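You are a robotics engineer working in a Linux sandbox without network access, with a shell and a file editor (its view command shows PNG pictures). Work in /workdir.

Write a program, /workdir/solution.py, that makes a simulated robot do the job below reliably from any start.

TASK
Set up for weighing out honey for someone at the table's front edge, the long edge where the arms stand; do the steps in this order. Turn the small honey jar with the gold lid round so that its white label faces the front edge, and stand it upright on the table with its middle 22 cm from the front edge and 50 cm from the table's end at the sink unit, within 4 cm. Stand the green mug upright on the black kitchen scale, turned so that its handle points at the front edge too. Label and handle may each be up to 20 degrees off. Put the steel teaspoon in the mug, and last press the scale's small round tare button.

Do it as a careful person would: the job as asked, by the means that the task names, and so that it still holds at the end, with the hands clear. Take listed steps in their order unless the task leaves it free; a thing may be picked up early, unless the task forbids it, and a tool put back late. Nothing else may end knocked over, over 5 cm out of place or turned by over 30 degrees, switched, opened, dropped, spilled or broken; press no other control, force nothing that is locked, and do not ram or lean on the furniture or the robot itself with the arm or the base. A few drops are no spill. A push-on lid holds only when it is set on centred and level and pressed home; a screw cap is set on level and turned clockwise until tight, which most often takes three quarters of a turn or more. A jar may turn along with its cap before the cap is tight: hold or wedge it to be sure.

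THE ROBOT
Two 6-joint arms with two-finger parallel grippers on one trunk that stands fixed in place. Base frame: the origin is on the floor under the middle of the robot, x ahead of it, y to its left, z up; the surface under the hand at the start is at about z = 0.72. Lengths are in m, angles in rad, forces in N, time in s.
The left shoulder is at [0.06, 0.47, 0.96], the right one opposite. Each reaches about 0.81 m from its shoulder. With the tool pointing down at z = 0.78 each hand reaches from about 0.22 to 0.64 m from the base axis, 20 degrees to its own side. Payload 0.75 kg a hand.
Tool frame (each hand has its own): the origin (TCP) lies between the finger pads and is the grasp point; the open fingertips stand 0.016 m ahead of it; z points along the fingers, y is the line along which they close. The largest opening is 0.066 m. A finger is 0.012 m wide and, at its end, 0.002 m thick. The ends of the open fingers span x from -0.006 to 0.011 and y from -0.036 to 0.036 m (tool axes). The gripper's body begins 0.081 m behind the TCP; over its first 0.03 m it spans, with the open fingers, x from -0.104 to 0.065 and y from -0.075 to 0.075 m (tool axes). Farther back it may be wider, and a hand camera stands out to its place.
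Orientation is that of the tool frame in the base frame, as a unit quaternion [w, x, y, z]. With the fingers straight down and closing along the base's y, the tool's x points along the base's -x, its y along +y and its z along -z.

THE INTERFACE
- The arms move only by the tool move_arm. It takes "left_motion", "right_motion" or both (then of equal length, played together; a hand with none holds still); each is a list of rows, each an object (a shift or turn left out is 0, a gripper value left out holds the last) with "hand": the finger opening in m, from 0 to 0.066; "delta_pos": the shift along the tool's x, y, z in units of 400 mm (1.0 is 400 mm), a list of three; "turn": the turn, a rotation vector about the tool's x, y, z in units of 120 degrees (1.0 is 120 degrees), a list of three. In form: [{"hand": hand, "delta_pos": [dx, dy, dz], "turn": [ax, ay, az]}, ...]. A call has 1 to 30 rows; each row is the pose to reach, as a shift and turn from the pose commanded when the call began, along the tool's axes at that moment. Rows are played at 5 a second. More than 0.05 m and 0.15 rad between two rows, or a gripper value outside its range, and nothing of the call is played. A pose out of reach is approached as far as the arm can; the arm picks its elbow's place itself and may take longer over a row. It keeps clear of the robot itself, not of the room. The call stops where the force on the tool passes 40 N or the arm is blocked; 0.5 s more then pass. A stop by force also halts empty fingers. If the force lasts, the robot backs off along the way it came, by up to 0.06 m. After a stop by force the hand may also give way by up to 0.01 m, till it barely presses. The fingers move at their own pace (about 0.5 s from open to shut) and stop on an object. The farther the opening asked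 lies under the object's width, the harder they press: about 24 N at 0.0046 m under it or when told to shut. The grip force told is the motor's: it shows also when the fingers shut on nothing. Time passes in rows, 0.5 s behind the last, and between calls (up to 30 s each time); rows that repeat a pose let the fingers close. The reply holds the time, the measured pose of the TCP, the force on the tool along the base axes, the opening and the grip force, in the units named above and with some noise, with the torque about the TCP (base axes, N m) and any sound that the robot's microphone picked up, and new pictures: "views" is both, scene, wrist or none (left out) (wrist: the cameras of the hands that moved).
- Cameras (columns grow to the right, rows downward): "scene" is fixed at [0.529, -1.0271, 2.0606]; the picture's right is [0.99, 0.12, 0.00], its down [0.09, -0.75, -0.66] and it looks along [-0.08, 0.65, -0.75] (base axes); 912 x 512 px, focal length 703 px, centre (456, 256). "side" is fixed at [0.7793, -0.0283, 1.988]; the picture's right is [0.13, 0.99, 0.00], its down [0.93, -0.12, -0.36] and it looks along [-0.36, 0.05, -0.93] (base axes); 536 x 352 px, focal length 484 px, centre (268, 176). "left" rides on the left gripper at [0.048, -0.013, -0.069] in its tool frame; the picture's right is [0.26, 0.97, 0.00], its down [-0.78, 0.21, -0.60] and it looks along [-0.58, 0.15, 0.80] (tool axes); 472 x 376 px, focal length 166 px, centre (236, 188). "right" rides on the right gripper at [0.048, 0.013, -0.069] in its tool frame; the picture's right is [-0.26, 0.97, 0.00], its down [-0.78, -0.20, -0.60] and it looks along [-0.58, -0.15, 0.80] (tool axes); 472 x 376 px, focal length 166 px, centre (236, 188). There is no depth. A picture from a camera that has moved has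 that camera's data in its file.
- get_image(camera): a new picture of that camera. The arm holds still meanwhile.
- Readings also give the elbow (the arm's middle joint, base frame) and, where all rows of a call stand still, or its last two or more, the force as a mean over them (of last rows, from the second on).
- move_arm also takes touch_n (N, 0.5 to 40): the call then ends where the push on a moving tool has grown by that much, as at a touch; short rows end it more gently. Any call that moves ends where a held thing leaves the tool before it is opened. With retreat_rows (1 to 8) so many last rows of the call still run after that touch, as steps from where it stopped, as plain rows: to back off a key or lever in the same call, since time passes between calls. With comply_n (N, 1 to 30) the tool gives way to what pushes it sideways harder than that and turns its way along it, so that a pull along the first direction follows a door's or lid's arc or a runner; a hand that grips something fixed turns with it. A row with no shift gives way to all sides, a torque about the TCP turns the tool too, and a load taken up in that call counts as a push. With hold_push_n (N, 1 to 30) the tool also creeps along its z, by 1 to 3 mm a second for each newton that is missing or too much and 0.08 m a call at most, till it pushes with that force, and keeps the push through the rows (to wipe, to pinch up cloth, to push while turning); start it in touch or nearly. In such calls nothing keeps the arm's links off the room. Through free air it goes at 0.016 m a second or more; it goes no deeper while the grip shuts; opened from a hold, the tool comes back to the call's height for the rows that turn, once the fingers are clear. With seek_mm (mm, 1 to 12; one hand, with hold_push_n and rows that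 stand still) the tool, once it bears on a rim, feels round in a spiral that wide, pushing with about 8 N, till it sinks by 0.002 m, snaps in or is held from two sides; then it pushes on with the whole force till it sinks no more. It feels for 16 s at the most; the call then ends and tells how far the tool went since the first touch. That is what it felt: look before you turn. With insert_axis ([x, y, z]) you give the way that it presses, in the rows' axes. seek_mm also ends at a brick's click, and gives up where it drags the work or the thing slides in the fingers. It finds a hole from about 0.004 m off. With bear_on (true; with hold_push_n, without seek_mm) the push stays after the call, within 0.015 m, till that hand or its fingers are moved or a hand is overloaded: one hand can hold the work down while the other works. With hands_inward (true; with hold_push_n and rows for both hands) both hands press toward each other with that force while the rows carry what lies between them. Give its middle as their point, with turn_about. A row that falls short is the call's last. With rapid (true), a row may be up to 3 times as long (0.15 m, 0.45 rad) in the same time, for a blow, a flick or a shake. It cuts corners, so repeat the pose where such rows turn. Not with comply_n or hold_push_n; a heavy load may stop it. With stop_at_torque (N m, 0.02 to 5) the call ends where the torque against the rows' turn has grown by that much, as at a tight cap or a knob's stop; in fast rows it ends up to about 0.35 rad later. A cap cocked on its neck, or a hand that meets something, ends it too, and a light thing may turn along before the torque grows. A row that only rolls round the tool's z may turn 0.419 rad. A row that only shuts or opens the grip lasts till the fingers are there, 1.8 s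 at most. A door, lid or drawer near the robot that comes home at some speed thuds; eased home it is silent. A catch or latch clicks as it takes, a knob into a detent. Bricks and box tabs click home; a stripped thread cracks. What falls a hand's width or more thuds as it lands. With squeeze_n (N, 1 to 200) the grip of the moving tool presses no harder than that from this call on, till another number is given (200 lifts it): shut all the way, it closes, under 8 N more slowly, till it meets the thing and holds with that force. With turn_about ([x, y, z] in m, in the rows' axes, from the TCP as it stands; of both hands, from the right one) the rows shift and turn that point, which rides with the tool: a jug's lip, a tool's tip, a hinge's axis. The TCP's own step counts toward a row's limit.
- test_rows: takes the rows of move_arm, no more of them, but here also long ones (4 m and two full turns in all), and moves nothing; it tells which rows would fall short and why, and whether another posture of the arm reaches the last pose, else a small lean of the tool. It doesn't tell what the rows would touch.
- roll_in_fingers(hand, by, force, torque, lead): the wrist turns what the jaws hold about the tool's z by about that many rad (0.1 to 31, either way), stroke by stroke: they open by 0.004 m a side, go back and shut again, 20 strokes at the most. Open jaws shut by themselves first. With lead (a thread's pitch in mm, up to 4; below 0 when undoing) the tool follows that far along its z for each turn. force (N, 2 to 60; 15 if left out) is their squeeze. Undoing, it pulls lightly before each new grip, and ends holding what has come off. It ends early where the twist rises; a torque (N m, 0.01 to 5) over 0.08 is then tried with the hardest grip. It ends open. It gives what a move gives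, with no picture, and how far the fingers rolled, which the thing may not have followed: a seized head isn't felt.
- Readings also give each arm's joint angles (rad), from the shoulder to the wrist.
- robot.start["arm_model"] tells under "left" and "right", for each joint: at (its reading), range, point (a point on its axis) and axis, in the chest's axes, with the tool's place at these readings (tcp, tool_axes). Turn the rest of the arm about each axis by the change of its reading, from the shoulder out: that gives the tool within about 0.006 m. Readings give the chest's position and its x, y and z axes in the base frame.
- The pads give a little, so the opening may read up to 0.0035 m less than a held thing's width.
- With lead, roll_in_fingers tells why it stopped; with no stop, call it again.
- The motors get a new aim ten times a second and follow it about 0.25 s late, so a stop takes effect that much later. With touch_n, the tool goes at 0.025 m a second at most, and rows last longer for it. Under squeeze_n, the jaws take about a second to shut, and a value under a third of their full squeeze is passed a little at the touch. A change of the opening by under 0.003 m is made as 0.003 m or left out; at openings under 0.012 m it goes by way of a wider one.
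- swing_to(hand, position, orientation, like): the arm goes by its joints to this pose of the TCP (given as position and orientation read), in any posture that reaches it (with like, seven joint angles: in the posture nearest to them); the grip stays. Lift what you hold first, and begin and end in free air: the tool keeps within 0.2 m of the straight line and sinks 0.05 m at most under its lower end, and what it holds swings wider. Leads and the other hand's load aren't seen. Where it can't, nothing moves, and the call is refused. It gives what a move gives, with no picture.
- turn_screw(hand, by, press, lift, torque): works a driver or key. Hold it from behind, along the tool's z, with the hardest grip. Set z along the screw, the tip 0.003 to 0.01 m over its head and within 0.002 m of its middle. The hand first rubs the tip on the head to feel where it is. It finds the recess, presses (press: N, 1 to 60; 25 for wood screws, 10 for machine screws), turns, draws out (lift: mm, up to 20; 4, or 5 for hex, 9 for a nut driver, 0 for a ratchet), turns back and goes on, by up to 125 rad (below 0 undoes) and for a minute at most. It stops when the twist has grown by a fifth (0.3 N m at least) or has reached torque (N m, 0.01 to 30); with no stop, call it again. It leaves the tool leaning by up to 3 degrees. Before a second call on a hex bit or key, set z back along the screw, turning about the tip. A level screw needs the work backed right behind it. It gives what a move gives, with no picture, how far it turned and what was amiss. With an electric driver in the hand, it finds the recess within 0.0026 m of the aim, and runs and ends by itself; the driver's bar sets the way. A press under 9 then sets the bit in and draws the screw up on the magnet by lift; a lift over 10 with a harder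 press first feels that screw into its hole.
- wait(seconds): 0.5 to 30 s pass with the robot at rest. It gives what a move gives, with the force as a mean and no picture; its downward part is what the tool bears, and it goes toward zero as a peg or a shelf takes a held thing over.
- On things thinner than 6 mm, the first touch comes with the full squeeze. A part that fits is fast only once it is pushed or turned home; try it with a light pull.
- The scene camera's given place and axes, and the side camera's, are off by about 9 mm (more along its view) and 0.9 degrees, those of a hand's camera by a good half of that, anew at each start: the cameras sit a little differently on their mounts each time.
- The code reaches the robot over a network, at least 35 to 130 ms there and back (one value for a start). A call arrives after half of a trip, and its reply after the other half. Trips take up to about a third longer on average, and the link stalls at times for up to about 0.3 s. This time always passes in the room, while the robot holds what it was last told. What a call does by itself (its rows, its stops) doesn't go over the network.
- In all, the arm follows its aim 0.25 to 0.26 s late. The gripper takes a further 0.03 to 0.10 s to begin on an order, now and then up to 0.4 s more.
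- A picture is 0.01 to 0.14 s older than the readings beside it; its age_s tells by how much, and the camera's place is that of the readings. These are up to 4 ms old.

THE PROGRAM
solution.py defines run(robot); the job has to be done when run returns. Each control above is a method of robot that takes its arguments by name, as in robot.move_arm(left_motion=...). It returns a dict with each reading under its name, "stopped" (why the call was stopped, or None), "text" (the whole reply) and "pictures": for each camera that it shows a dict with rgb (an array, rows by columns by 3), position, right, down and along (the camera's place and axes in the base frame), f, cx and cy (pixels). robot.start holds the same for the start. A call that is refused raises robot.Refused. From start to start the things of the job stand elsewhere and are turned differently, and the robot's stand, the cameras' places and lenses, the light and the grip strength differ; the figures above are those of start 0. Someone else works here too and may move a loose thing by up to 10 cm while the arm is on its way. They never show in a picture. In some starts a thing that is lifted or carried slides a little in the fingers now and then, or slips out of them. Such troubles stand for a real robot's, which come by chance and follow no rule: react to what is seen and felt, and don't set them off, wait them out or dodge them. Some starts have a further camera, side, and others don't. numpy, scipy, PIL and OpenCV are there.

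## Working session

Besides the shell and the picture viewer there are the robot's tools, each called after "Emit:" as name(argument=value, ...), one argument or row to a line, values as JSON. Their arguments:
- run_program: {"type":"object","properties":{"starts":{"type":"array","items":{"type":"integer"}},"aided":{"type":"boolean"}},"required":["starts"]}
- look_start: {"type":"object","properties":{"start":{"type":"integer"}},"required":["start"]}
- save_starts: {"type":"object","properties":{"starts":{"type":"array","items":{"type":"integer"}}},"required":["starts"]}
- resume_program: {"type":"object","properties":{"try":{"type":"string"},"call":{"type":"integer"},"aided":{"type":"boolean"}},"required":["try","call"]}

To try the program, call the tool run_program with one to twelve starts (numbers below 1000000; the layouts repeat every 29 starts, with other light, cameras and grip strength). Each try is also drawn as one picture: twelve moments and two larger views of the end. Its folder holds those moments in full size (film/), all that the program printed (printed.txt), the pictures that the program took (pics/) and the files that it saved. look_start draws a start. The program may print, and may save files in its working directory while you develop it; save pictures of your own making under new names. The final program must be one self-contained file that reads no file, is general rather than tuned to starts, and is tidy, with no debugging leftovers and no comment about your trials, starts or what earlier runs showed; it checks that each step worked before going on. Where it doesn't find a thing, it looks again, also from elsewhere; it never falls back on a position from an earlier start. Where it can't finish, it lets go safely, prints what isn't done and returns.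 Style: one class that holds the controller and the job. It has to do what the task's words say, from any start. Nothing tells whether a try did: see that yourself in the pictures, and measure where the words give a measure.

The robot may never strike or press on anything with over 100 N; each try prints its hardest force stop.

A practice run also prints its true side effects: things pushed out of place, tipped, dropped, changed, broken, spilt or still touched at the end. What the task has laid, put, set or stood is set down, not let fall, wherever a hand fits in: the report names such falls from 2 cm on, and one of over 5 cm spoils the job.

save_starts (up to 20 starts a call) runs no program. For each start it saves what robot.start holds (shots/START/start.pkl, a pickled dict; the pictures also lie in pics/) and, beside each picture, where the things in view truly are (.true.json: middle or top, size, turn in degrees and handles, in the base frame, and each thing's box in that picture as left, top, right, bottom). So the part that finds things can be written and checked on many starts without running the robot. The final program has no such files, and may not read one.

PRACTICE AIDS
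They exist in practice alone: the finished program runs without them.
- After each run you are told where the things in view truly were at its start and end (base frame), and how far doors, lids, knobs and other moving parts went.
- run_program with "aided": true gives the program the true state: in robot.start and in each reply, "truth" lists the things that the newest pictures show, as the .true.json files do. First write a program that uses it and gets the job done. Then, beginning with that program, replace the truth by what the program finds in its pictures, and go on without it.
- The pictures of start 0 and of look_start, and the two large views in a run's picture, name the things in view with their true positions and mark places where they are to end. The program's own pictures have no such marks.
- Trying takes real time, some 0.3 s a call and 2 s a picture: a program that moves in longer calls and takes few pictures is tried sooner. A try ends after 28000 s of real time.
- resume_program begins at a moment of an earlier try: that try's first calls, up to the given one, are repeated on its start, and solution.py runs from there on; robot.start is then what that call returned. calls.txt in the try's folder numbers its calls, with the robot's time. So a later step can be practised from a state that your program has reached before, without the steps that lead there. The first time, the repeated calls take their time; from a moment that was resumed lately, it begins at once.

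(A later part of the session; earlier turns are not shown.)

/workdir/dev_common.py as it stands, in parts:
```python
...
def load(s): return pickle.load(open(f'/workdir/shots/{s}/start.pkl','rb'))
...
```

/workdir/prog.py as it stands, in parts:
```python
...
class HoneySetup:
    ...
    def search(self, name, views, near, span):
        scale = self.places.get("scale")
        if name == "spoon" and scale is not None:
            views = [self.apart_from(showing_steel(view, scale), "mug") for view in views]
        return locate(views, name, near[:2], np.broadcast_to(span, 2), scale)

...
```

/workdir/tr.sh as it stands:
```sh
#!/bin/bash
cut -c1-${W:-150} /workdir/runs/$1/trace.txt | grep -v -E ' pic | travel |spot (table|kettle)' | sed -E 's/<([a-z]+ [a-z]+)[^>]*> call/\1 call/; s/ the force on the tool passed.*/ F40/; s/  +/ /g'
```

Emit:
run_program(
  starts=[9,11,16,19,23,26,28],
  aided=true,
)

```text
start 9: the program ran to its end; ended at 2233 s after 959 calls; force stops 0; side effects: none; picture: runs/023_start9/film.png
truly, at the start (base frame, m): honey jar middle [0.638, 0.11, 0.768], turned -19.0 degrees; pale worktable top top [0.628, 0.41, 0.72], turned -90.0 degrees; mug middle [0.501, -0.277, 0.767], turned 162.0 degrees; kitchen scale pan top [0.468, 0.0, 0.738], turned -90.0 degrees; teaspoon middle [0.461, 0.311, 0.727], turned -16.0 degrees; kitchen scale tare button middle [0.364, -0.055, 0.739], slid to -0.0 (shut 0.0, open 0.002); kettle switch middle [0.572, 0.548, 0.937], turned to 0.0 degrees (shut 0.0, open 14.0); kettle lid middle [0.659, 0.609, 0.926], turned to -0.0 degrees (shut 0.0, open 78.0); kitchen scale middle [0.45, 0.0, 0.729], turned -90.0 degrees; electric kettle middle [0.63, 0.589, 0.829], turned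 -145.0 degrees
truly, at the end (base frame, m): honey jar middle [0.473, 0.175, 0.768], turned -94.0 degrees; pale worktable top top [0.628, 0.41, 0.72], turned -90.0 degrees; mug middle [0.457, 0.002, 0.785], turned 175.0 degrees; kitchen scale pan top [0.469, -0.002, 0.738], turned -90.0 degrees; teaspoon middle [0.416, 0.08, 0.737], turned 100.0 degrees; kitchen scale tare button middle [0.365, -0.058, 0.739], slid to -0.0 (shut 0.0, open 0.002); kettle switch middle [0.572, 0.548, 0.937], turned to 0.0 degrees (shut 0.0, open 14.0); sponge middle [0.5, -0.67, 0.926]; lid middle [0.473, 0.175, 0.812], turned -94.0 degrees
truly, parts that move: kitchen scale tare button slides from 0 (shut) to 2 (open) mm: -0 at the start, -0 to -0 on the way, -0 at the end; kettle switch turns from 0 (shut) to 14 (open) degrees: 0 at the start, 0 to 0 on the way, 0 at the end; kettle lid turns from 0 (shut) to 78 (open) degrees: -0 at the start, -0 to -0 on the way, -0 at the end; top left sink unit drawer slides from 0 (shut) to 475 (open) mm: 0 at the start, 0 to 0 on the way, 0 at the end; second left sink unit drawer slides from 0 (shut) to 475 (open) mm: 0 at the start, 0 to 0 on the way, 0 at the end
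Trying again: dev drop
Trying again: dev drop
Trying again: the spoon is not in the grip
Trying again: the spoon is not in the grip
Trying again: the spoon is not in the grip
Trying again: the spoon is not in the grip
Trying again: the spoon is not in the grip
Trying again: the spoon is not in the grip
Trying again: the spoon is not in the grip
Giving up: the spoon is not in the grip. Not done: put the spoon in the mug; press the tare button.

start 11: the program ran to its end; ended at 946 s after 514 calls; force stops 0; side effects: none; picture: runs/023_start11/film.png
truly, at the start (base frame, m): honey jar middle [0.578, 0.068, 0.768], turned -83.0 degrees; pale worktable top top [0.578, 0.36, 0.72], turned -90.0 degrees; mug middle [0.485, -0.316, 0.767], turned -107.0 degrees; kitchen scale pan top [0.418, -0.05, 0.738], turned -90.0 degrees; teaspoon middle [0.372, 0.358, 0.727], turned 108.0 degrees; kitchen scale tare button middle [0.314, -0.105, 0.739], slid to -0.0 (shut 0.0, open 0.002); kitchen scale middle [0.4, -0.05, 0.729], turned -90.0 degrees; kettle lid middle [0.609, 0.559, 0.926], turned to -0.0 degrees (shut 0.0, open 78.0); kettle switch middle [0.522, 0.498, 0.937], turned to 0.0 degrees (shut 0.0, open 14.0); electric kettle middle [0.58, 0.539, 0.829], turned -145.0 degrees; lid middle [0.578, 0.068, 0.812], turned -83.0 degrees; cup middle [0.701, 0.839, 0.755], turned 115.0 degrees; saucer middle [0.707, 0.827, 0.729], turned -90.0 degrees; drink sachet middle [0.697, 0.954, 0.725], turned -87.0 degrees; tear strip middle [0.671, -0.15, 0.725], turned -90.0 degrees
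truly, at the end (base frame, m): honey jar middle [0.425, 0.127, 0.768], turned -90.0 degrees; pale worktable top top [0.578, 0.36, 0.72], turned -90.0 degrees; mug middle [0.403, -0.055, 0.785], turned -180.0 degrees; teaspoon middle [0.405, -0.038, 0.81], turned -32.0 degrees; kettle switch middle [0.522, 0.498, 0.937], turned to 0.0 degrees (shut 0.0, open 14.0); sponge middle [0.45, -0.72, 0.926]; kettle lid middle [0.609, 0.559, 0.926], turned to -0.0 degrees (shut 0.0, open 78.0)
truly, parts that move: kitchen scale tare button slides from 0 (shut) to 2 (open) mm: -0 at the start, -0 to 2 on the way, -0 at the end; kettle lid turns from 0 (shut) to 78 (open) degrees: -0 at the start, -0 to -0 on the way, -0 at the end; kettle switch turns from 0 (shut) to 14 (open) degrees: 0 at the start, 0 to 0 on the way, 0 at the end; top left sink unit drawer slides from 0 (shut) to 475 (open) mm: 0 at the start, 0 to 0 on the way, 0 at the end; second left sink unit drawer slides from 0 (shut) to 475 (open) mm: 0 at the start, 0 to 0 on the way, 0 at the end
Trying again: dev drop
Trying again: the spoon is not in the grip
Trying again: dev drop

start 16: the program ran to its end; ended at 1701 s after 747 calls; force stops 16, the hardest at 40 N; side effects: none; picture: runs/023_start16/film.png
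truly, at the start (base frame, m): honey jar middle [0.515, 0.115, 0.768], turned 109.0 degrees; pale worktable top top [0.578, 0.36, 0.72], turned -90.0 degrees; mug middle [0.472, -0.301, 0.767], turned -19.0 degrees; kitchen scale pan top [0.418, -0.05, 0.738], turned -90.0 degrees; teaspoon middle [0.353, 0.361, 0.727], turned 136.0 degrees; kitchen scale tare button middle [0.314, -0.105, 0.739], slid to -0.0 (shut 0.0, open 0.002); lid middle [0.515, 0.115, 0.812], turned 109.0 degrees; kitchen scale middle [0.4, -0.05, 0.729], turned -90.0 degrees; kettle switch middle [0.522, 0.498, 0.937], turned to 0.0 degrees (shut 0.0, open 14.0)
truly, at the end (base frame, m): honey jar middle [0.427, 0.126, 0.768], turned -91.0 degrees; pale worktable top top [0.578, 0.36, 0.72], turned -90.0 degrees; mug middle [0.318, -0.25, 0.767], turned 26.0 degrees; kitchen scale pan top [0.418, -0.05, 0.738], turned -90.0 degrees; teaspoon middle [0.513, -0.002, 0.727], turned 88.0 degrees; kitchen scale tare button middle [0.314, -0.105, 0.739], slid to -0.0 (shut 0.0, open 0.002); kettle switch middle [0.522, 0.498, 0.937], turned to 0.0 degrees (shut 0.0, open 14.0); sponge middle [0.45, -0.72, 0.926]; kettle lid middle [0.609, 0.559, 0.926], turned to -0.0 degrees (shut 0.0, open 78.0); electric kettle middle [0.58, 0.539, 0.829], turned -145.0 degrees
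truly, parts that move: kitchen scale tare button slides from 0 (shut) to 2 (open) mm: -0 at the start, -0 to -0 on the way, -0 at the end; kettle switch turns from 0 (shut) to 14 (open) degrees: 0 at the start, 0 to 0 on the way, 0 at the end; kettle lid turns from 0 (shut) to 78 (open) degrees: -0 at the start, -0 to -0 on the way, -0 at the end; top left sink unit drawer slides from 0 (shut) to 475 (open) mm: 0 at the start, 0 to 0 on the way, 0 at the end; second left sink unit drawer slides from 0 (shut) to 475 (open) mm: 0 at the start, 0 to 0 on the way, 0 at the end
 at 40 N (the readings are from after the stop); the commanded pose is now the measured one
Trying again: stopped in row 13 (right hand): the force on the tool passed its limit at 40 N (the readings are from after the stop); the commanded pose is now the measured one
Trying again: stopped in row 9 (right hand): the force on the tool passed its limit at 40 N (the readings are from after the stop); the commanded pose is now the measured one
Trying again: stopped in row 5 (right hand): the force on the tool passed its limit at 40 N (the readings are from after the stop); the commanded pose is now the measured one
Trying again: stopped in row 3 (right hand): the force on the tool passed its limit at 40 N (the readings are from after the stop); the commanded pose is now the measured one
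Trying again: stopped in row 4 (right hand): the force on the tool passed its limit at 40 N (the readings are from after the stop); the commanded pose is now the measured one
Trying again: stopped in row 18 (right hand): the force on the tool passed its limit at 40 N (the readings are from after the stop); the commanded pose is now the measured one
Trying again: stopped in row 7 (right hand): the force on the tool passed its limit at 40 N (the readings are from after the stop); the commanded pose is now the measured one
Trying again: stopped in row 5 (right hand): the force on the tool passed its limit at 40 N (the readings are from after the stop); the commanded pose is now the measured one
Trying again: stopped in row 3 (right hand): the force on the tool passed its limit at 40 N (the readings are from after the stop); the commanded pose is now the measured one
Trying again: stopped in row 9 (right hand): the force on the tool passed its limit at 40 N (the readings are from after the stop); the commanded pose is now the measured one
Trying again: stopped in row 18 (right hand): the force on the tool passed its limit at 40 N (the readings are from after the stop); the commanded pose is now the measured one
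Trying again: the spoon is not in the grip
Trying again: the fingers don't get to the spoon
Trying again: the spoon is not in the grip
Trying again: the spoon is not in the grip
Trying again: the spoon is not in the grip
Trying again: the spoon is not where it was
Trying again: the spoon is not where it was
Trying again: the spoon is not in the grip
Giving up: the spoon is not in the grip. Not done: stand the mug on the scale; put the spoon in the mug; press the tare button.

start 19: the program ran to its end; ended at 1633 s after 806 calls; force stops 0; side effects: mug tipped; picture: runs/023_start19/film.png
truly, at the start (base frame, m): honey jar middle [0.575, 0.025, 0.768], turned 130.0 degrees; pale worktable top top [0.578, 0.36, 0.72], turned -90.0 degrees; mug middle [0.476, -0.272, 0.767], turned -134.0 degrees; kitchen scale pan top [0.418, -0.05, 0.738], turned -90.0 degrees; teaspoon middle [0.42, 0.326, 0.727], turned 44.0 degrees; kitchen scale tare button middle [0.314, -0.105, 0.739], slid to -0.0 (shut 0.0, open 0.002); lid middle [0.575, 0.025, 0.812], turned 130.0 degrees; kitchen scale middle [0.4, -0.05, 0.729], turned -90.0 degrees; kettle switch middle [0.522, 0.498, 0.937], turned to 0.0 degrees (shut 0.0, open 14.0)
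truly, at the end (base frame, m): honey jar middle [0.425, 0.128, 0.768], turned -87.0 degrees; pale worktable top top [0.578, 0.36, 0.72], turned -90.0 degrees; mug middle [0.397, -0.162, 0.759], turned -159.0 degrees; kitchen scale pan top [0.418, -0.05, 0.738], turned -90.0 degrees; teaspoon middle [0.42, 0.326, 0.727], turned 44.0 degrees; kitchen scale tare button middle [0.314, -0.105, 0.739], slid to -0.0 (shut 0.0, open 0.002); kettle switch middle [0.522, 0.498, 0.937], turned to 0.0 degrees (shut 0.0, open 14.0); sponge middle [0.45, -0.72, 0.926]; kettle lid middle [0.609, 0.559, 0.926], turned to -0.0 degrees (shut 0.0, open 78.0); electric kettle middle [0.58, 0.539, 0.829], turned -145.0 degrees
truly, parts that move: kitchen scale tare button slides from 0 (shut) to 2 (open) mm: -0 at the start, -0 to -0 on the way, -0 at the end; kettle switch turns from 0 (shut) to 14 (open) degrees: 0 at the start, 0 to 0 on the way, 0 at the end; kettle lid turns from 0 (shut) to 78 (open) degrees: -0 at the start, -0 to -0 on the way, -0 at the end; top left sink unit drawer slides from 0 (shut) to 475 (open) mm: 0 at the start, 0 to 0 on the way, 0 at the end; second left sink unit drawer slides from 0 (shut) to 475 (open) mm: 0 at the start, 0 to 0 on the way, 0 at the end
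Trying again: stopped in row 15 (right hand): the held thing left the tool; the commanded pose is now the measured one
Trying again: the mug is not to be seen
Trying again: the mug is not to be seen
Trying again: the mug is not to be seen
Trying again: the mug is not to be seen
Trying again: the mug is not to be seen
Trying again: the mug is not to be seen
Giving up: the mug is not to be seen. Not done: stand the mug on the scale; put the spoon in the mug; press the tare button.

start 23: the program ran to its end; ended at 836 s after 427 calls; force stops 0; side effects: none; picture: runs/023_start23/film.png
truly, at the start (base frame, m): honey jar middle [0.573, 0.124, 0.768], turned -175.0 degrees; pale worktable top top [0.578, 0.41, 0.72], turned -90.0 degrees; mug middle [0.465, -0.173, 0.767], turned 74.0 degrees; kitchen scale pan top [0.418, 0.0, 0.738], turned -90.0 degrees; teaspoon middle [0.504, 0.407, 0.727], turned 2.0 degrees; kitchen scale tare button middle [0.314, -0.055, 0.739], slid to -0.0 (shut 0.0, open 0.002); kitchen scale middle [0.4, 0.0, 0.729], turned -90.0 degrees; lid middle [0.573, 0.124, 0.812], turned -175.0 degrees
truly, at the end (base frame, m): honey jar middle [0.422, 0.176, 0.768], turned -93.0 degrees; pale worktable top top [0.578, 0.41, 0.72], turned -90.0 degrees; mug middle [0.413, -0.004, 0.785], turned -174.0 degrees; kitchen scale pan top [0.418, 0.0, 0.738], turned -90.0 degrees; teaspoon middle [0.505, 0.158, 0.728], turned 81.0 degrees; kitchen scale tare button middle [0.314, -0.055, 0.739], slid to -0.0 (shut 0.0, open 0.002); kettle switch middle [0.522, 0.548, 0.937], turned to 0.0 degrees (shut 0.0, open 14.0); sponge middle [0.45, -0.67, 0.926]; kettle lid middle [0.609, 0.609, 0.926], turned to -0.0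 degrees (shut 0.0, open 78.0); lid middle [0.422, 0.176, 0.812], turned -93.0 degrees; top left sink unit drawer middle [0.581, -0.554, 0.789], slid to 0.0 (shut 0.0, open 0.475)
truly, parts that move: kitchen scale tare button slides from 0 (shut) to 2 (open) mm: -0 at the start, -0 to -0 on the way, -0 at the end; kettle switch turns from 0 (shut) to 14 (open) degrees: 0 at the start, 0 to 0 on the way, 0 at the end; kettle lid turns from 0 (shut) to 78 (open) degrees: -0 at the start, -0 to -0 on the way, -0 at the end; top left sink unit drawer slides from 0 (shut) to 475 (open) mm: 0 at the start, 0 to 0 on the way, 0 at the end
Trying again: stopped in row 6 (left hand): the held thing left the tool; the commanded pose is now the measured one
Trying again: stopped in row 6 (left hand): the held thing left the tool; the commanded pose is now the measured one
Trying again: dev drop
Trying again: the jar is not where it was
Trying again: the spoon is not in the grip
Trying again: the spoon is not in the grip
Trying again: the spoon is not in the grip
Trying again: out of reach
Trying again: out of reach
Giving up: out of reach. Not done: put the spoon in the mug; press the tare button.

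start 26: the program ran to its end; ended at 1718 s after 868 calls; force stops 0; side effects: none; picture: runs/023_start26/film.png
truly, at the start (base frame, m): honey jar middle [0.572, 0.053, 0.768], turned -161.0 degrees; pale worktable top top [0.578, 0.36, 0.72], turned -90.0 degrees; mug middle [0.463, -0.243, 0.767], turned 129.0 degrees; kitchen scale pan top [0.418, -0.05, 0.738], turned -90.0 degrees; teaspoon middle [0.503, 0.366, 0.727], turned 7.0 degrees; kitchen scale tare button middle [0.314, -0.105, 0.739], slid to -0.0 (shut 0.0, open 0.002); lid middle [0.572, 0.053, 0.812], turned -161.0 degrees; kitchen scale middle [0.4, -0.05, 0.729], turned -90.0 degrees; kettle switch middle [0.522, 0.498, 0.937], turned to 0.0 degrees (shut 0.0, open 14.0); tear strip middle [0.672, -0.25, 0.725], turned -90.0 degrees; tear strip middle [0.671, -0.151, 0.725], turned -90.0 degrees
truly, at the end (base frame, m): honey jar middle [0.428, 0.126, 0.768], turned -89.0 degrees; pale worktable top top [0.578, 0.36, 0.72], turned -90.0 degrees; mug middle [0.405, -0.05, 0.785], turned 178.0 degrees; kitchen scale pan top [0.418, -0.05, 0.738], turned -90.0 degrees; teaspoon middle [0.443, -0.055, 0.808], turned 160.0 degrees; kitchen scale tare button middle [0.314, -0.105, 0.739], slid to -0.0 (shut 0.0, open 0.002); kettle switch middle [0.522, 0.498, 0.937], turned to 0.0 degrees (shut 0.0, open 14.0); sponge middle [0.45, -0.72, 0.926]; kettle lid middle [0.609, 0.559, 0.926], turned to -0.0 degrees (shut 0.0, open 78.0); electric kettle middle [0.58, 0.539, 0.829], turned -145.0 degrees
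truly, parts that move: kitchen scale tare button slides from 0 (shut) to 2 (open) mm: -0 at the start, -0 to 2 on the way, -0 at the end; kettle switch turns from 0 (shut) to 14 (open) degrees: 0 at the start, 0 to 0 on the way, 0 at the end; kettle lid turns from 0 (shut) to 78 (open) degrees: -0 at the start, -0 to -0 on the way, -0 at the end; top left sink unit drawer slides from 0 (shut) to 475 (open) mm: 0 at the start, 0 to 0 on the way, 0 at the end; second left sink unit drawer slides from 0 (shut) to 475 (open) mm: 0 at the start, 0 to 0 on the way, 0 at the end
Trying again: dev drop
Trying again: the jar is not where it was
Trying again: dev drop
Trying again: the scale is not where it was
Trying again: the spoon is not in the grip
Trying again: the spoon is not in the grip
Trying again: the spoon is not in the grip

start 28: the program ran to its end; ended at 1715 s after 1213 calls; force stops 0; side effects: none; picture: runs/023_start28/film.png
truly, at the start (base frame, m): honey jar middle [0.587, 0.111, 0.768], turned 60.0 degrees; pale worktable top top [0.578, 0.46, 0.72], turned -90.0 degrees; mug middle [0.47, -0.166, 0.767], turned 146.0 degrees; kitchen scale pan top [0.418, 0.05, 0.738], turned -90.0 degrees; teaspoon middle [0.368, 0.389, 0.727], turned -77.0 degrees; kitchen scale tare button middle [0.314, -0.005, 0.739], slid to -0.0 (shut 0.0, open 0.002); kitchen scale middle [0.4, 0.05, 0.729], turned -90.0 degrees; lid middle [0.587, 0.111, 0.812], turned 60.0 degrees; tear strip middle [0.671, -0.05, 0.725], turned -90.0 degrees; tear strip middle [0.672, -0.15, 0.725], turned -90.0 degrees
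truly, at the end (base frame, m): honey jar middle [0.433, 0.233, 0.768], turned -87.0 degrees; pale worktable top top [0.578, 0.46, 0.72], turned -90.0 degrees; mug middle [0.403, 0.051, 0.785], turned -180.0 degrees; kitchen scale pan top [0.418, 0.05, 0.738], turned -90.0 degrees; teaspoon middle [0.404, 0.346, 0.727], turned -150.0 degrees; kitchen scale tare button middle [0.314, -0.005, 0.739], slid to -0.0 (shut 0.0, open 0.002); sponge middle [0.45, -0.62, 0.926]; kettle switch middle [0.522, 0.598, 0.937], turned to 0.0 degrees (shut 0.0, open 14.0); lid middle [0.433, 0.233, 0.812], turned -87.0 degrees
truly, parts that move: kitchen scale tare button slides from 0 (shut) to 2 (open) mm: -0 at the start, -0 to -0 on the way, -0 at the end; top left sink unit drawer slides from 0 (shut) to 475 (open) mm: 0 at the start, 0 to 0 on the way, 0 at the end; kettle switch turns from 0 (shut) to 14 (open) degrees: 0 at the start, 0 to 0 on the way, 0 at the end; kettle lid turns from 0 (shut) to 78 (open) degrees: -0 at the start, -0 to -0 on the way, -0 at the end; second left sink unit drawer slides from 0 (shut) to 475 (open) mm: 0 at the start, 0 to 0 on the way, 0 at the end
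Trying again: the spoon is not in the grip
Trying again: the spoon is not in the grip
Trying again: the spoon is not in the grip
Trying again: the spoon is not in the grip
Trying again: the spoon is not in the grip
Trying again: the spoon is not in the grip
Trying again: the spoon is not in the grip
Trying again: the jar is not where it was
Trying again: the spoon is not in the grip
Trying again: the spoon is not in the grip
Trying again: the spoon is not in the grip
Trying again: the jar is not where it was
Giving up: too many moves. Not done: put the spoon in the mug; press the tare button.
```

```bash
cd /workdir && W=130 ./tr.sh 023_start28 | sed -n '/plan spoon/,$p' | grep -E "plan |search|lower|set_opening . *[a-z]* 0.0|spot spoon|TROUBLE in take" | sed -E 's/ seen.*//; s/ F \[.*//' | head -70
```

```text
 294.4 plan spoon False -> <spoon left tilt -28 yaw 180 end [ 427.1 53.6 768.5 -165. ] merit 1.76>
 319.0 search spoon 0.03 -> [381.2 341.4 720. -76.1] score 0.70
 329.2 lower left 0.02 0.002 False tips [360.5 425. 724. ]
 332.0 set_opening left 0.0 w 0.0 f 25.8
 332.0 TROUBLE in take the spoon is not in the grip
 346.8 spot spoon -> [310.6 402. 720. -77.2] score 0.54
 346.8 plan spoon False -> <spoon left tilt 28 yaw -0 end [418.8 47.2 768.5 60. ] merit 1.07>
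 360.6 search spoon 0.03 -> [310.6 401.6 720. -77.5] score 0.69
 368.3 lower left 0.02 0.002 False tips [293. 486.2 724.8]
 371.1 set_opening left 0.0 w 1.3 f 33.2
 371.1 TROUBLE in take the spoon is not in the grip
 373.9 set_opening left 0.024 w 24.4 f 0.1
 389.6 spot spoon -> [349.9 421.6 720. -54.2] score 0.77
 389.6 plan spoon False -> <spoon left tilt 15 yaw 180 end [349.9 421.6 720. -90. ] merit 1.26>
 407.5 search spoon 0.03 -> [351.7 420.2 720. -53.2] score 0.64
 415.7 lower left 0.02 0.002 False tips [330.6 452.1 723.8]
 418.5 set_opening left 0.0 w 1.5 f 33.4
 418.5 TROUBLE in take the spoon is not in the grip
 421.2 set_opening left 0.024 w 24.6 f 0.0
 432.2 spot spoon -> [347.5 413.1 720. -57.2] score 0.68
 432.2 plan spoon False -> <spoon left tilt -28 yaw 180 end [ 347.5 413.1 720. -180. ] merit 1.06>
 444.5 search spoon 0.03 -> [348. 415.2 720. -56.7] score 0.80
 452.8 lower left 0.02 0.002 False tips [327.5 452. 723.9]
 455.6 set_opening left 0.0 w 1.7 f 33.0
 455.6 TROUBLE in take the spoon is not in the grip
 458.3 set_opening left 0.024 w 23.5 f 0.0
 473.2 spot spoon -> [329.3 409.2 720. -83.4] score 0.73
 473.2 plan spoon False -> <spoon left tilt -15 yaw -0 end [329.3 409.2 720. -90. ] merit 0.91>
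 482.1 search spoon 0.03 -> [328.4 411.1 720. -84.1] score 0.76
 490.5 lower left 0.02 0.002 False tips [325.2 453.4 723.1]
 493.3 set_opening left 0.0 w 4.6 f 33.1
 503.7 lower left 0.02 0.002 False tips [330.5 452.5 723. ]
 506.4 set_opening left 0.024 w 23.7 f 0.1
 517.7 spot spoon -> [330. 408.1 720. -89.2] score 0.77
 517.7 plan spoon False -> <spoon left tilt -15 yaw -0 end [330. 408.1 720. -90. ] merit 0.91>
 528.2 search spoon 0.03 -> [331.9 409.6 720. -88.6] score 0.76
 536.6 lower left 0.02 0.002 False tips [333.5 452.2 723.2]
 539.4 set_opening left 0.0 w 4.4 f 33.2
 548.6 lower left 0.02 0.002 False tips [330.5 450.9 723.1]
 551.4 set_opening left 0.024 w 24.6 f 0.2
 562.7 spot spoon -> [325. 409.2 720. -91.6] score 0.77
 562.7 plan spoon False -> <spoon left tilt -15 yaw -0 end [325. 409.2 720. -90. ] merit 0.91>
 571.9 search spoon 0.03 -> [324.6 409.2 720. -91.7] score 0.75
 580.9 lower left 0.02 0.002 False tips [328.6 451.3 723.1]
 583.7 set_opening left 0.0 w 4.4 f 32.8
 593.0 lower left 0.02 0.002 False tips [326.4 452.2 723.1]
 595.8 set_opening left 0.024 w 24.4 f 0.0
 606.9 spot spoon -> [328.2 409. 720. -89.5] score 0.80
 606.9 plan spoon False -> <spoon left tilt -15 yaw -0 end [328.2 409. 720. -90. ] merit 0.91>
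 616.0 search spoon 0.03 -> [327.9 409.5 720. -89.3] score 0.79
 627.0 lower left 0.02 0.002 False tips [329.9 453.4 723.1]
 629.8 set_opening left 0.0 w 4.4 f 32.9
 639.2 lower left 0.02 0.002 False tips [331.5 451.2 723.2]
 642.0 set_opening left 0.024 w 23.7 f 0.1
 653.2 spot spoon -> [ 312.5 409.9 720. -117.3] score 0.82
 653.2 plan spoon False -> <spoon left tilt -28 yaw -0 end [312.5 409.9 720. -90. ] merit 0.90>
 665.7 search spoon 0.03 -> [ 311.8 410.1 720. -117.7] score 0.82
 673.4 lower left 0.02 0.002 False tips [335.2 447.4 724.4]
 676.2 set_opening left 0.0 w 4.4 f 32.9
 686.6 lower left 0.02 0.002 False tips [316.3 451.5 724.9]
 689.3 set_opening left 0.024 w 23.5 f 0.1
 702.0 spot spoon -> [ 298.3 408.4 720. -116. ] score 0.79
 702.0 plan spoon False -> <spoon left tilt -28 yaw -0 end [298.3 408.4 720. -90. ] merit 0.90>
 712.3 search spoon 0.03 -> [ 297.6 408.6 720. -116.5] score 0.77
 724.7 lower left 0.02 0.002 False tips [320.9 445.8 724.3]
 727.5 set_opening left 0.0 w 1.9 f 33.2
 727.5 TROUBLE in take the spoon is not in the grip
 730.3 set_opening left 0.024 w 23.5 f 0.1
 743.0 spot spoon -> [ 288.9 415.1 720. -137.2] score 0.79
 743.0 plan spoon False -> <spoon left tilt 15 yaw -0 end [ 305.3 319.4 720. -150. ] merit 0.80>
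```

```bash
cd /workdir && cat > t46.py <<'EOF'
import glob,re,os,sys,numpy as np
rows=[]
for p in sorted(glob.glob('runs/0*/trace.txt')):
    run=p.split('/')[1]
    if run<(sys.argv[1] if sys.argv[1:] else '019'): continue
    L=open(p).read().split('\n'); cur=None
    for l in L:
        m=re.search(r'take <spoon (\w+) tilt (\S+) yaw (\S+)',l)
        if m: cur=dict(run=run,side=m[1],tilt=float(m[2]),yaw=float(m[3])); continue
        if cur is None: continue
        m=re.search(r'search spoon.*-> \[(.*?)\]',l)
        if m: cur['pl']=np.array(m[1].split(),float)
        m=re.search(r'lower .* tips \[(.*?)\] F \[(.*?)\] calls (\d+)',l)
        if m: cur['tips']=np.array(m[1].split(),float); cur['F']=np.array(m[2].split(','),float); cur['n']=int(m[3])
        m=re.search(r'set_opening \w+ 0.0 w (\S+) f (\S+)',l)
        if m and 'tips' in cur: cur['w']=float(m[1]); rows.append(cur); cur=None
        if cur and 'TROUBLE in take' in l: cur=None
seen={}
for r in rows:
    seen[r['run']]=seen.get(r['run'],0)+1
    if seen[r['run']]>(5 if r['run']>'023' else 1): continue
    sh=np.array([60,470 if r['side']=='left' else -470]); d=r['tips'][:2]-r['pl'][:2]; a=np.radians(r['pl'][3])
    print(r['run'],r['side'][0],'t%3.0f y%4.0f'%(r['tilt'],r['yaw']),'reach %3.0f'%np.linalg.norm(r['tips'][:2]-sh),'along %4.0f side %4.1f'%(d@[np.cos(a),np.sin(a)],d@[-np.sin(a),np.cos(a)]),'z0 %.0f dz %4.1f'%(r['pl'][2],r['tips'][2]-720-5.2*abs(np.sin(np.radians(r['tilt'])))),'Fz %4.1f n %2d w %.1f'%(r['F'][2],r['n'],r['w']))
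EOF
python3 t46.py
```

```text
019_start16 l t-28 y 180 reach 351 along  -89 side -0.7 z0 720 dz -1.3 Fz 11.3 n  7 w 8.0
019_start18 l t-15 y 180 reach 422 along  -87 side -0.2 z0 720 dz  1.5 Fz 14.0 n  6 w 7.6
019_start19 l t-28 y 180 reach 376 along  -86 side -1.3 z0 720 dz  0.2 Fz 14.2 n  7 w 7.6
019_start20 l t  0 y 180 reach 335 along  -87 side  1.1 z0 720 dz  1.7 Fz 15.6 n  6 w 7.5
019_start23 l t-15 y 180 reach 412 along  -84 side -0.4 z0 720 dz  1.2 Fz 18.1 n  7 w 7.2
020_start21 l t-28 y 180 reach 370 along  -86 side -1.4 z0 720 dz  1.2 Fz 14.7 n  6 w 7.6
020_start22 l t-28 y 180 reach 288 along  -87 side  1.2 z0 720 dz  1.7 Fz 29.9 n  6 w 7.4
020_start24 l t-28 y 180 reach 375 along  -85 side -0.4 z0 720 dz  1.0 Fz 15.8 n  7 w 7.3
020_start25 l t  0 y  -0 reach 433 along  -86 side -2.7 z0 720 dz -0.1 Fz 12.3 n  7 w 7.0
020_start26 l t-15 y 180 reach 420 along  -84 side  0.4 z0 720 dz -1.6 Fz 17.3 n  7 w 7.1
020_start27 l t-15 y 180 reach 380 along  -85 side -0.2 z0 720 dz  0.9 Fz 17.7 n  6 w 7.0
020_start28 l t-28 y 180 reach 306 along  -86 side  1.6 z0 720 dz  1.4 Fz 20.6 n  6 w 0.0
020_start46 l t-15 y 180 reach 386 along  -85 side -0.8 z0 720 dz -0.9 Fz 17.4 n  7 w 7.2
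021_start0 l t-15 y 180 reach 355 along  -85 side -5.1 z0 720 dz  0.7 Fz 16.3 n  7 w 7.6
021_start12 l t-15 y 180 reach 359 along  -87 side -0.6 z0 720 dz  1.1 Fz 14.3 n  6 w 7.6
021_start13 l t-28 y 180 reach 396 along  -84 side  1.3 z0 720 dz -0.5 Fz 18.7 n  7 w 7.3
021_start3 l t-15 y 180 reach 434 along  -87 side  0.8 z0 720 dz  0.4 Fz 15.0 n  6 w 7.0
021_start6 l t-15 y 180 reach 482 along  -85 side -0.8 z0 720 dz -0.3 Fz 11.0 n  7 w 7.2
021_start9 l t-15 y 180 reach 397 along  -86 side  1.0 z0 720 dz -0.5 Fz 16.7 n  7 w 7.3
022_start1 l t-28 y 180 reach 415 along  -86 side -0.2 z0 720 dz -0.9 Fz 13.5 n  7 w 7.5
022_start10 l t-15 y 180 reach 486 along  -86 side -0.4 z0 720 dz -0.4 Fz 10.9 n  7 w 7.3
022_start2 l t-15 y 180 reach 397 along  -86 side  0.3 z0 720 dz -0.1 Fz 10.5 n  6 w 7.3
022_start5 l t-15 y 180 reach 402 along  -88 side  2.9 z0 720 dz  0.1 Fz 10.1 n  7 w 7.5
022_start7 l t  0 y  -0 reach 388 along  -88 side -3.4 z0 720 dz -0.6 Fz  9.7 n  7 w 8.3
023_start11 l t-15 y 180 reach 362 along  -88 side -1.2 z0 720 dz  0.1 Fz 12.9 n  6 w 7.4
023_start11 l t  0 y 180 reach 580 along  -86 side -2.9 z0 720 dz 24.1 Fz  4.0 n  2 w 0.0
023_start11 l t 15 y  -0 reach 546 along  -41 side -0.7 z0 720 dz 16.3 Fz 10.2 n  2 w 5.0
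023_start11 l t-28 y 180 reach 334 along  -85 side -2.1 z0 720 dz  0.1 Fz 17.2 n  7 w 7.0
023_start11 l t  0 y  -0 reach 346 along  -43 side -0.3 z0 720 dz  0.0 Fz 16.0 n  7 w 5.0
023_start16 l t-28 y 180 reach 350 along  -87 side -0.3 z0 720 dz -1.2 Fz 13.9 n  8 w 7.6
023_start16 l t 26 y-170 reach 663 along  -44 side  2.1 z0 738 dz 18.7 Fz  6.0 n  4 w 1.6
023_start16 l t 26 y-170 reach 659 along  -43 side -0.4 z0 738 dz 11.1 Fz  8.6 n  9 w 1.6
023_start16 l t 14 y 175 reach 667 along  -86 side -2.9 z0 721 dz 30.0 Fz  5.3 n  2 w 0.0
023_start16 l t 14 y 175 reach 641 along  -44 side -1.9 z0 729 dz 21.7 Fz 11.0 n  5 w 0.0
023_start23 l t-15 y 180 reach 415 along  -84 side  0.6 z0 720 dz  1.4 Fz 16.3 n  6 w 7.2
023_start23 l t-15 y 180 reach 409 along  -85 side  1.1 z0 720 dz  1.5 Fz 16.3 n  6 w 7.0
023_start23 l t-15 y 180 reach 403 along  -85 side  1.6 z0 720 dz  1.5 Fz 18.4 n  6 w 7.3
023_start23 l t 26 y-170 reach 545 along  -42 side  0.3 z0 720 dz  5.2 Fz 11.7 n  6 w 0.0
023_start23 l t-26 y  10 reach 546 along  -42 side -0.2 z0 720 dz  5.8 Fz 11.0 n  5 w 0.0
023_start26 l t-15 y 180 reach 419 along  -85 side -0.4 z0 720 dz -2.1 Fz 17.6 n  7 w 7.1
023_start26 l t  0 y 180 reach 568 along  -42 side -0.6 z0 720 dz -1.3 Fz  8.6 n 11 w 2.0
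023_start26 l t  0 y  -0 reach 475 along  -86 side -3.1 z0 720 dz -2.1 Fz 12.3 n  8 w 7.0
023_start26 l t-14 y 175 reach 669 along  -41 side  4.0 z0 720 dz 13.8 Fz  5.2 n  2 w 1.9
023_start26 l t-12 y 171 reach 665 along  -42 side  1.1 z0 720 dz  7.5 Fz  9.2 n  6 w 1.5
023_start28 l t-28 y 180 reach 304 along  -86 side -0.0 z0 720 dz  1.6 Fz 21.4 n  6 w 0.0
023_start28 l t 28 y  -0 reach 234 along  -86 side  1.1 z0 720 dz  2.4 Fz 25.3 n  5 w 1.3
023_start28 l t 15 y 180 reach 271 along  -38 side  2.2 z0 720 dz  2.5 Fz 22.3 n  6 w 1.5
023_start28 l t-28 y 180 reach 268 along  -42 side  3.1 z0 720 dz  1.5 Fz 21.0 n  6 w 1.7
023_start28 l t-15 y  -0 reach 266 along  -42 side  1.2 z0 720 dz  1.8 Fz 23.2 n  6 w 4.6
023_start9 l t-15 y 180 reach 400 along  -84 side  1.1 z0 720 dz -0.8 Fz 17.9 n  7 w 7.0
023_start9 l t-14 y-175 reach 536 along  -40 side -2.4 z0 720 dz 12.6 Fz  9.1 n  7 w 4.2
023_start9 l t-28 y 180 reach 429 along  -88 side -0.8 z0 720 dz -0.0 Fz 10.5 n  7 w 7.0
023_start9 l t  0 y 180 reach 564 along  -84 side -1.5 z0 720 dz 27.7 Fz  9.0 n  5 w 0.0
023_start9 l t  0 y 180 reach 565 along  -87 side  0.1 z0 720 dz 27.7 Fz  8.2 n  5 w 0.0
```

```bash
cd /workdir && W=170 ./tr.sh 023_start19 | sed -n '/plan mug/,$p' | head -24; grep -n "pic" runs/023_start19/trace.txt | sed -n '30,44p' | tr -s ' ' | tr '\n' ';'; echo;  W=150 ./tr.sh 021_start13 | sed -n '/plan spoon/,$p' | grep -E "lower|set_op|line|STOP|insert|spot" | head -24
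```

```text
 244.6 plan mug False -> <mug right tilt 0 yaw -165 end [415. -55. 738. 179.6] merit 2.00>
 244.6 make mug right call 133
 244.6 take mug right call 133
 261.6 glance mug right call 137
 263.8 search mug 0.03 -> [ 482.3 -265.6 720. -135. ] score 0.50 seen 0.56 doubt 5
 267.8 line right 0.008 0.0015 miss [ 0.3 -0.1 0.1] calls 4 w 40.0
 269.4 line right 0.005 0.002 miss [ 0.5 0.3 -0. ] calls 1 w 40.0
 272.1 set_opening right 0.0 w 4.8 f 33.1
 272.1 set_down <mug right tilt 0 yaw -165 end [415. -55. 738. 179.6] merit 2.00> call 150
 273.9 line right 0.007 0.005 miss [-1.6 -1.9 -3.4] calls 1 w 3.6
 273.9 STOP stopped in row 15 (right hand): the held thing left the tool; the commanded pose is now the measured one
 277.6 TROUBLE in set_down stopped in row 15 (right hand): the held thing left the tool; the commanded pose is now the measured one
 277.6 give_back mug right call 152
 277.6 let_go mug right call 152
 280.7 line right 0.007 miss [-0. -0.8 0.4] calls 2 w 0.0
 280.7 TROUBLE in make stopped in row 15 (right hand): the held thing left the tool; the commanded pose is now the measured one
 280.7 TROUBLE in advance stopped in row 15 (right hand): the held thing left the tool; the commanded pose is now the measured one
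 280.7 look_again call 154
 280.7 find mug call 154
 296.2 spot mug -> None
 300.8 spot mug -> None
 320.8 spot mug -> None
 320.8 survey call 170
 442.6 note call 231
101: 235.1 pic 29 left;104: 244.6 pic 30 left;113: 261.6 pic 31 scene;114: 262.6 pic 32 left;115: 262.6 pic 33 side;116: 263.8 pic 34 right;133: 286.4 pic 35 right;135: 296.2 pic 36 right;138: 300.8 pic 37 right;141: 320.8 pic 38 right;146: 344.4 pic 39 left;148: 348.2 pic 40 left;150: 354.8 pic 41 left;152: 360.1 pic 42 left;154: 365.3 pic 43 left;
 381.1 line left 0.008 0.0015 miss [ 0.1 -0.7 0.1] calls 3 w 24.3
 382.5 line left 0.005 0.002 miss [ 0.3 -0.3 0.2] calls 1 w 24.3
 388.2 lower left 0.02 0.002 False tips [450.1 401.2 721.9] F [-17.1, 0.4, 18.7] calls 7
 391.0 set_opening left 0.0 w 7.3 f 33.3
 391.0 insert spoon left call 199
 391.0 STOP stopped in row 6 (left hand): the held thing left the tool; the commanded pose is now the measured one
 393.3 TROUBLE in line stopped in row 6 (left hand): the held thing left the tool; the commanded pose is now the measured one
 393.3 TROUBLE in insert stopped in row 6 (left hand): the held thing left the tool; the commanded pose is now the measured one
 397.1 line left 0.007 miss [-3.3 0.8 1.1] calls 2 w 0.0
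 411.6 spot spoon -> [505.4 341.5 720. -48.7] score 0.70 seen 1.92 doubt 0
 430.0 line left 0.008 0.0015 miss [ 0.1 -0.9 0.1] calls 2 w 24.3
 431.4 line left 0.005 0.002 miss [-0.4 -0. 0.3] calls 1 w 24.3
 437.2 lower left 0.02 0.002 False tips [449.3 408.5 722.4] F [-12.8, 3.2, 16.2] calls 7
 440.0 set_opening left 0.0 w 7.3 f 32.6
 440.0 insert spoon left call 230
 441.8 line left 0.007 miss [-1. -0.2 1.3] calls 1 w 7.3
 441.8 STOP stopped in row 7 (left hand): the held thing left the tool; the commanded pose is now the measured one
 444.4 TROUBLE in insert stopped in row 7 (left hand): the held thing left the tool; the commanded pose is now the measured one
 448.2 line left 0.007 miss [-3.7 1.2 1.3] calls 2 w 0.0
 463.1 spot spoon -> [490.5 358.3 720. -54.4] score 0.67 seen 1.99 doubt 0
 480.5 line left 0.008 0.0015 miss [ 0.1 -0.7 1. ] calls 2 w 24.0
 481.7 line left 0.005 0.002 miss [ 0.6 0.1 -0.4] calls 1 w 24.0
 487.4 lower left 0.02 0.002 False tips [467.2 393. 720.9] F [-16.4, 4.6, 13.0] calls 7
 490.2 set_opening left 0.0 w 4.3 f 32.7
```

```bash
cd /workdir && python3 - <<'EOF'
import pickle,cv2,numpy as np
L=pickle.load(open('runs/023_start19/log.pkl','rb'))
ims=[cv2.resize(L['log'][i][2]['rgb'],(590,470)) for i in (35,36,37,38)]
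cv2.imwrite('v/a.png',np.vstack([np.hstack(ims[:2]),np.hstack(ims[2:])])[...,::-1])
for i in (34,36): print([t for t in L['log'][i][1]['truth'] if t['name']=='mug'])
for x in L['lag']:
    if x[5] and x[5][-1].startswith('set_down <mug'): print(x[0],len(x[2]),np.round(x[1],3),np.round(x[4],3))
EOF
sed -n 148,156p runs/023_start19/calls.txt
```

```text
[{'name': 'mug', 'centre': [0.476, -0.272, 0.767], 'size': [0.116, 0.078, 0.095], 'yaw': -134.0, 'tilt': 0, 'foot_top_z': [0.72, 0.815], 'handles': [[0.438, -0.31, 0.775]]}]
[{'name': 'mug', 'centre': [0.397, -0.162, 0.759], 'size': [0.116, 0.078, 0.095], 'yaw': -159.0, 'tilt': 69, 'foot_top_z': [0.679, 0.839], 'handles': [[0.353, -0.171, 0.728]]}]
right 6 [ 0.395  0.688  1.396  0.033  1.036 -0.614] [ 0.404  0.624  1.359  0.036  1.129 -0.586]
148 269.4 s move_arm
149 270.3 s move_arm
150 272.1 s move_arm
151 273.9 s move_arm
152 277.6 s move_arm
153 278.4 s swing_to
154 280.7 s move_arm
155 285.6 s move_arm
156 286.4 s move_arm
```

View /workdir/v/a.png

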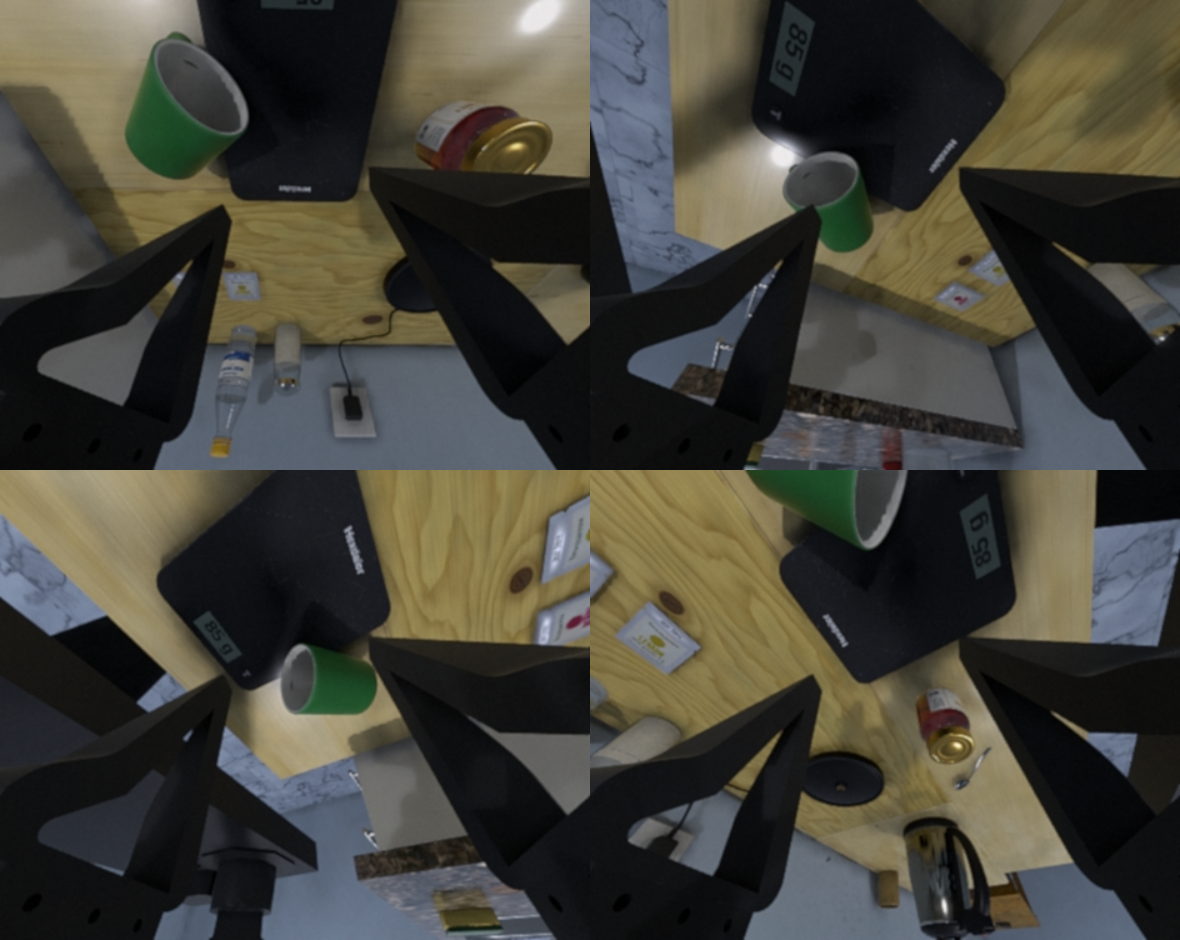

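```bash
cd /workdir && cat > t47.py <<'EOF'
import glob,re,os,sys,numpy as np
for p in sorted(glob.glob('runs/0*/trace.txt')):
    run=p.split('/')[1]
    if run<sys.argv[1]: continue
    L=open(p).read().split('\n'); cur=None; w0=None
    for l in L:
        m=re.search(r'set_opening \w+ 0.0 w (\S+) f (\S+)',l)
        if m: w0=m[1]
        m=re.search(r'set_down <mug (\w+) tilt (\S+) yaw (\S+) end \[\s*\S+\s+\S+\s+(\S+)',l)
        if m and 'TROUBLE' not in l: cur=dict(s='%s t%s y%s w %s'%(run,m[2],m[3],w0),z=float(m[4]),odd=False,w=float(w0)); continue
        if cur is None: continue
        m=re.search(r'line .* miss \[(.*?)\].* w (\S+)',l)
        if m: cur['s']+=' %s(%s)'%(m[2],m[1].split()[2]); cur['odd']|=abs(float(m[2])-cur['w'])>.7
        m=re.search(r'lower .* tips \[(.*?)\]',l)
        if m:
            dz=float(m[1].split()[2])-cur['z']-70
            if cur['odd'] or abs(dz)>3 or sys.argv[2:]: print(cur['s'],'dz %.1f'%dz)
            else: print('.',end='')
            cur=None
        elif 'DEV' in l: cur=None
        elif 'STOP' in l or 'TROUBLE' in l: print(cur['s'],l.strip()[:70]); cur=None
EOF
python3 t47.py 010
```

```text
...013_start8 t-12 y15 w 5.3 5.0(-0.9) 5.0(-1.) dz 3.6
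....014_start8 t-12 y15 w 5.3 5.3(-1.4) 5.0(-0.4) dz 4.7
.....................................018_start9 t24 y-150 w 4.2 236.4       STOP stopped in row 6 (right hand): the held thing left th
...019_start19 t0 y-165 w 4.5 4.5(-3.1) 3.9(0.6) dz 3.7
......020_start25 t0 y15 w 5.1 5.1(-3.2) 253.5       STOP stopped in row 18 (right hand): the held thing left t
020_start25 t0 y-165 w 4.5 4.5(-2.8) 3.5(0.7) dz 2.6
.........022_start1 t0 y15 w 8.2 4.8(0.) 4.8(-2.3) dz 12.5
022_start10 t0 y-30 w 5.6 5.0(-3.6) 5.0(-1.2) dz 3.5
..022_start7 t0 y150 w 8.6 5.1(-1.7) 5.1(-1.5) dz 6.6
.....023_start19 t0 y-165 w 4.8 3.6(-3.4) 273.9       STOP stopped in row 15 (right hand): the held thing left t
023_start23 t0 y-30 w 4.7 4.9(0.9) 4.9(-5.6) dz 18.9
.023_start26 t0 y-0 w 3.6 3.6(-1.5) 3.6(-2.2) dz 14.5
...023_start9 t24 y-150 w 5.6 5.6(0.8) 5.6(1.) dz 3.1
```

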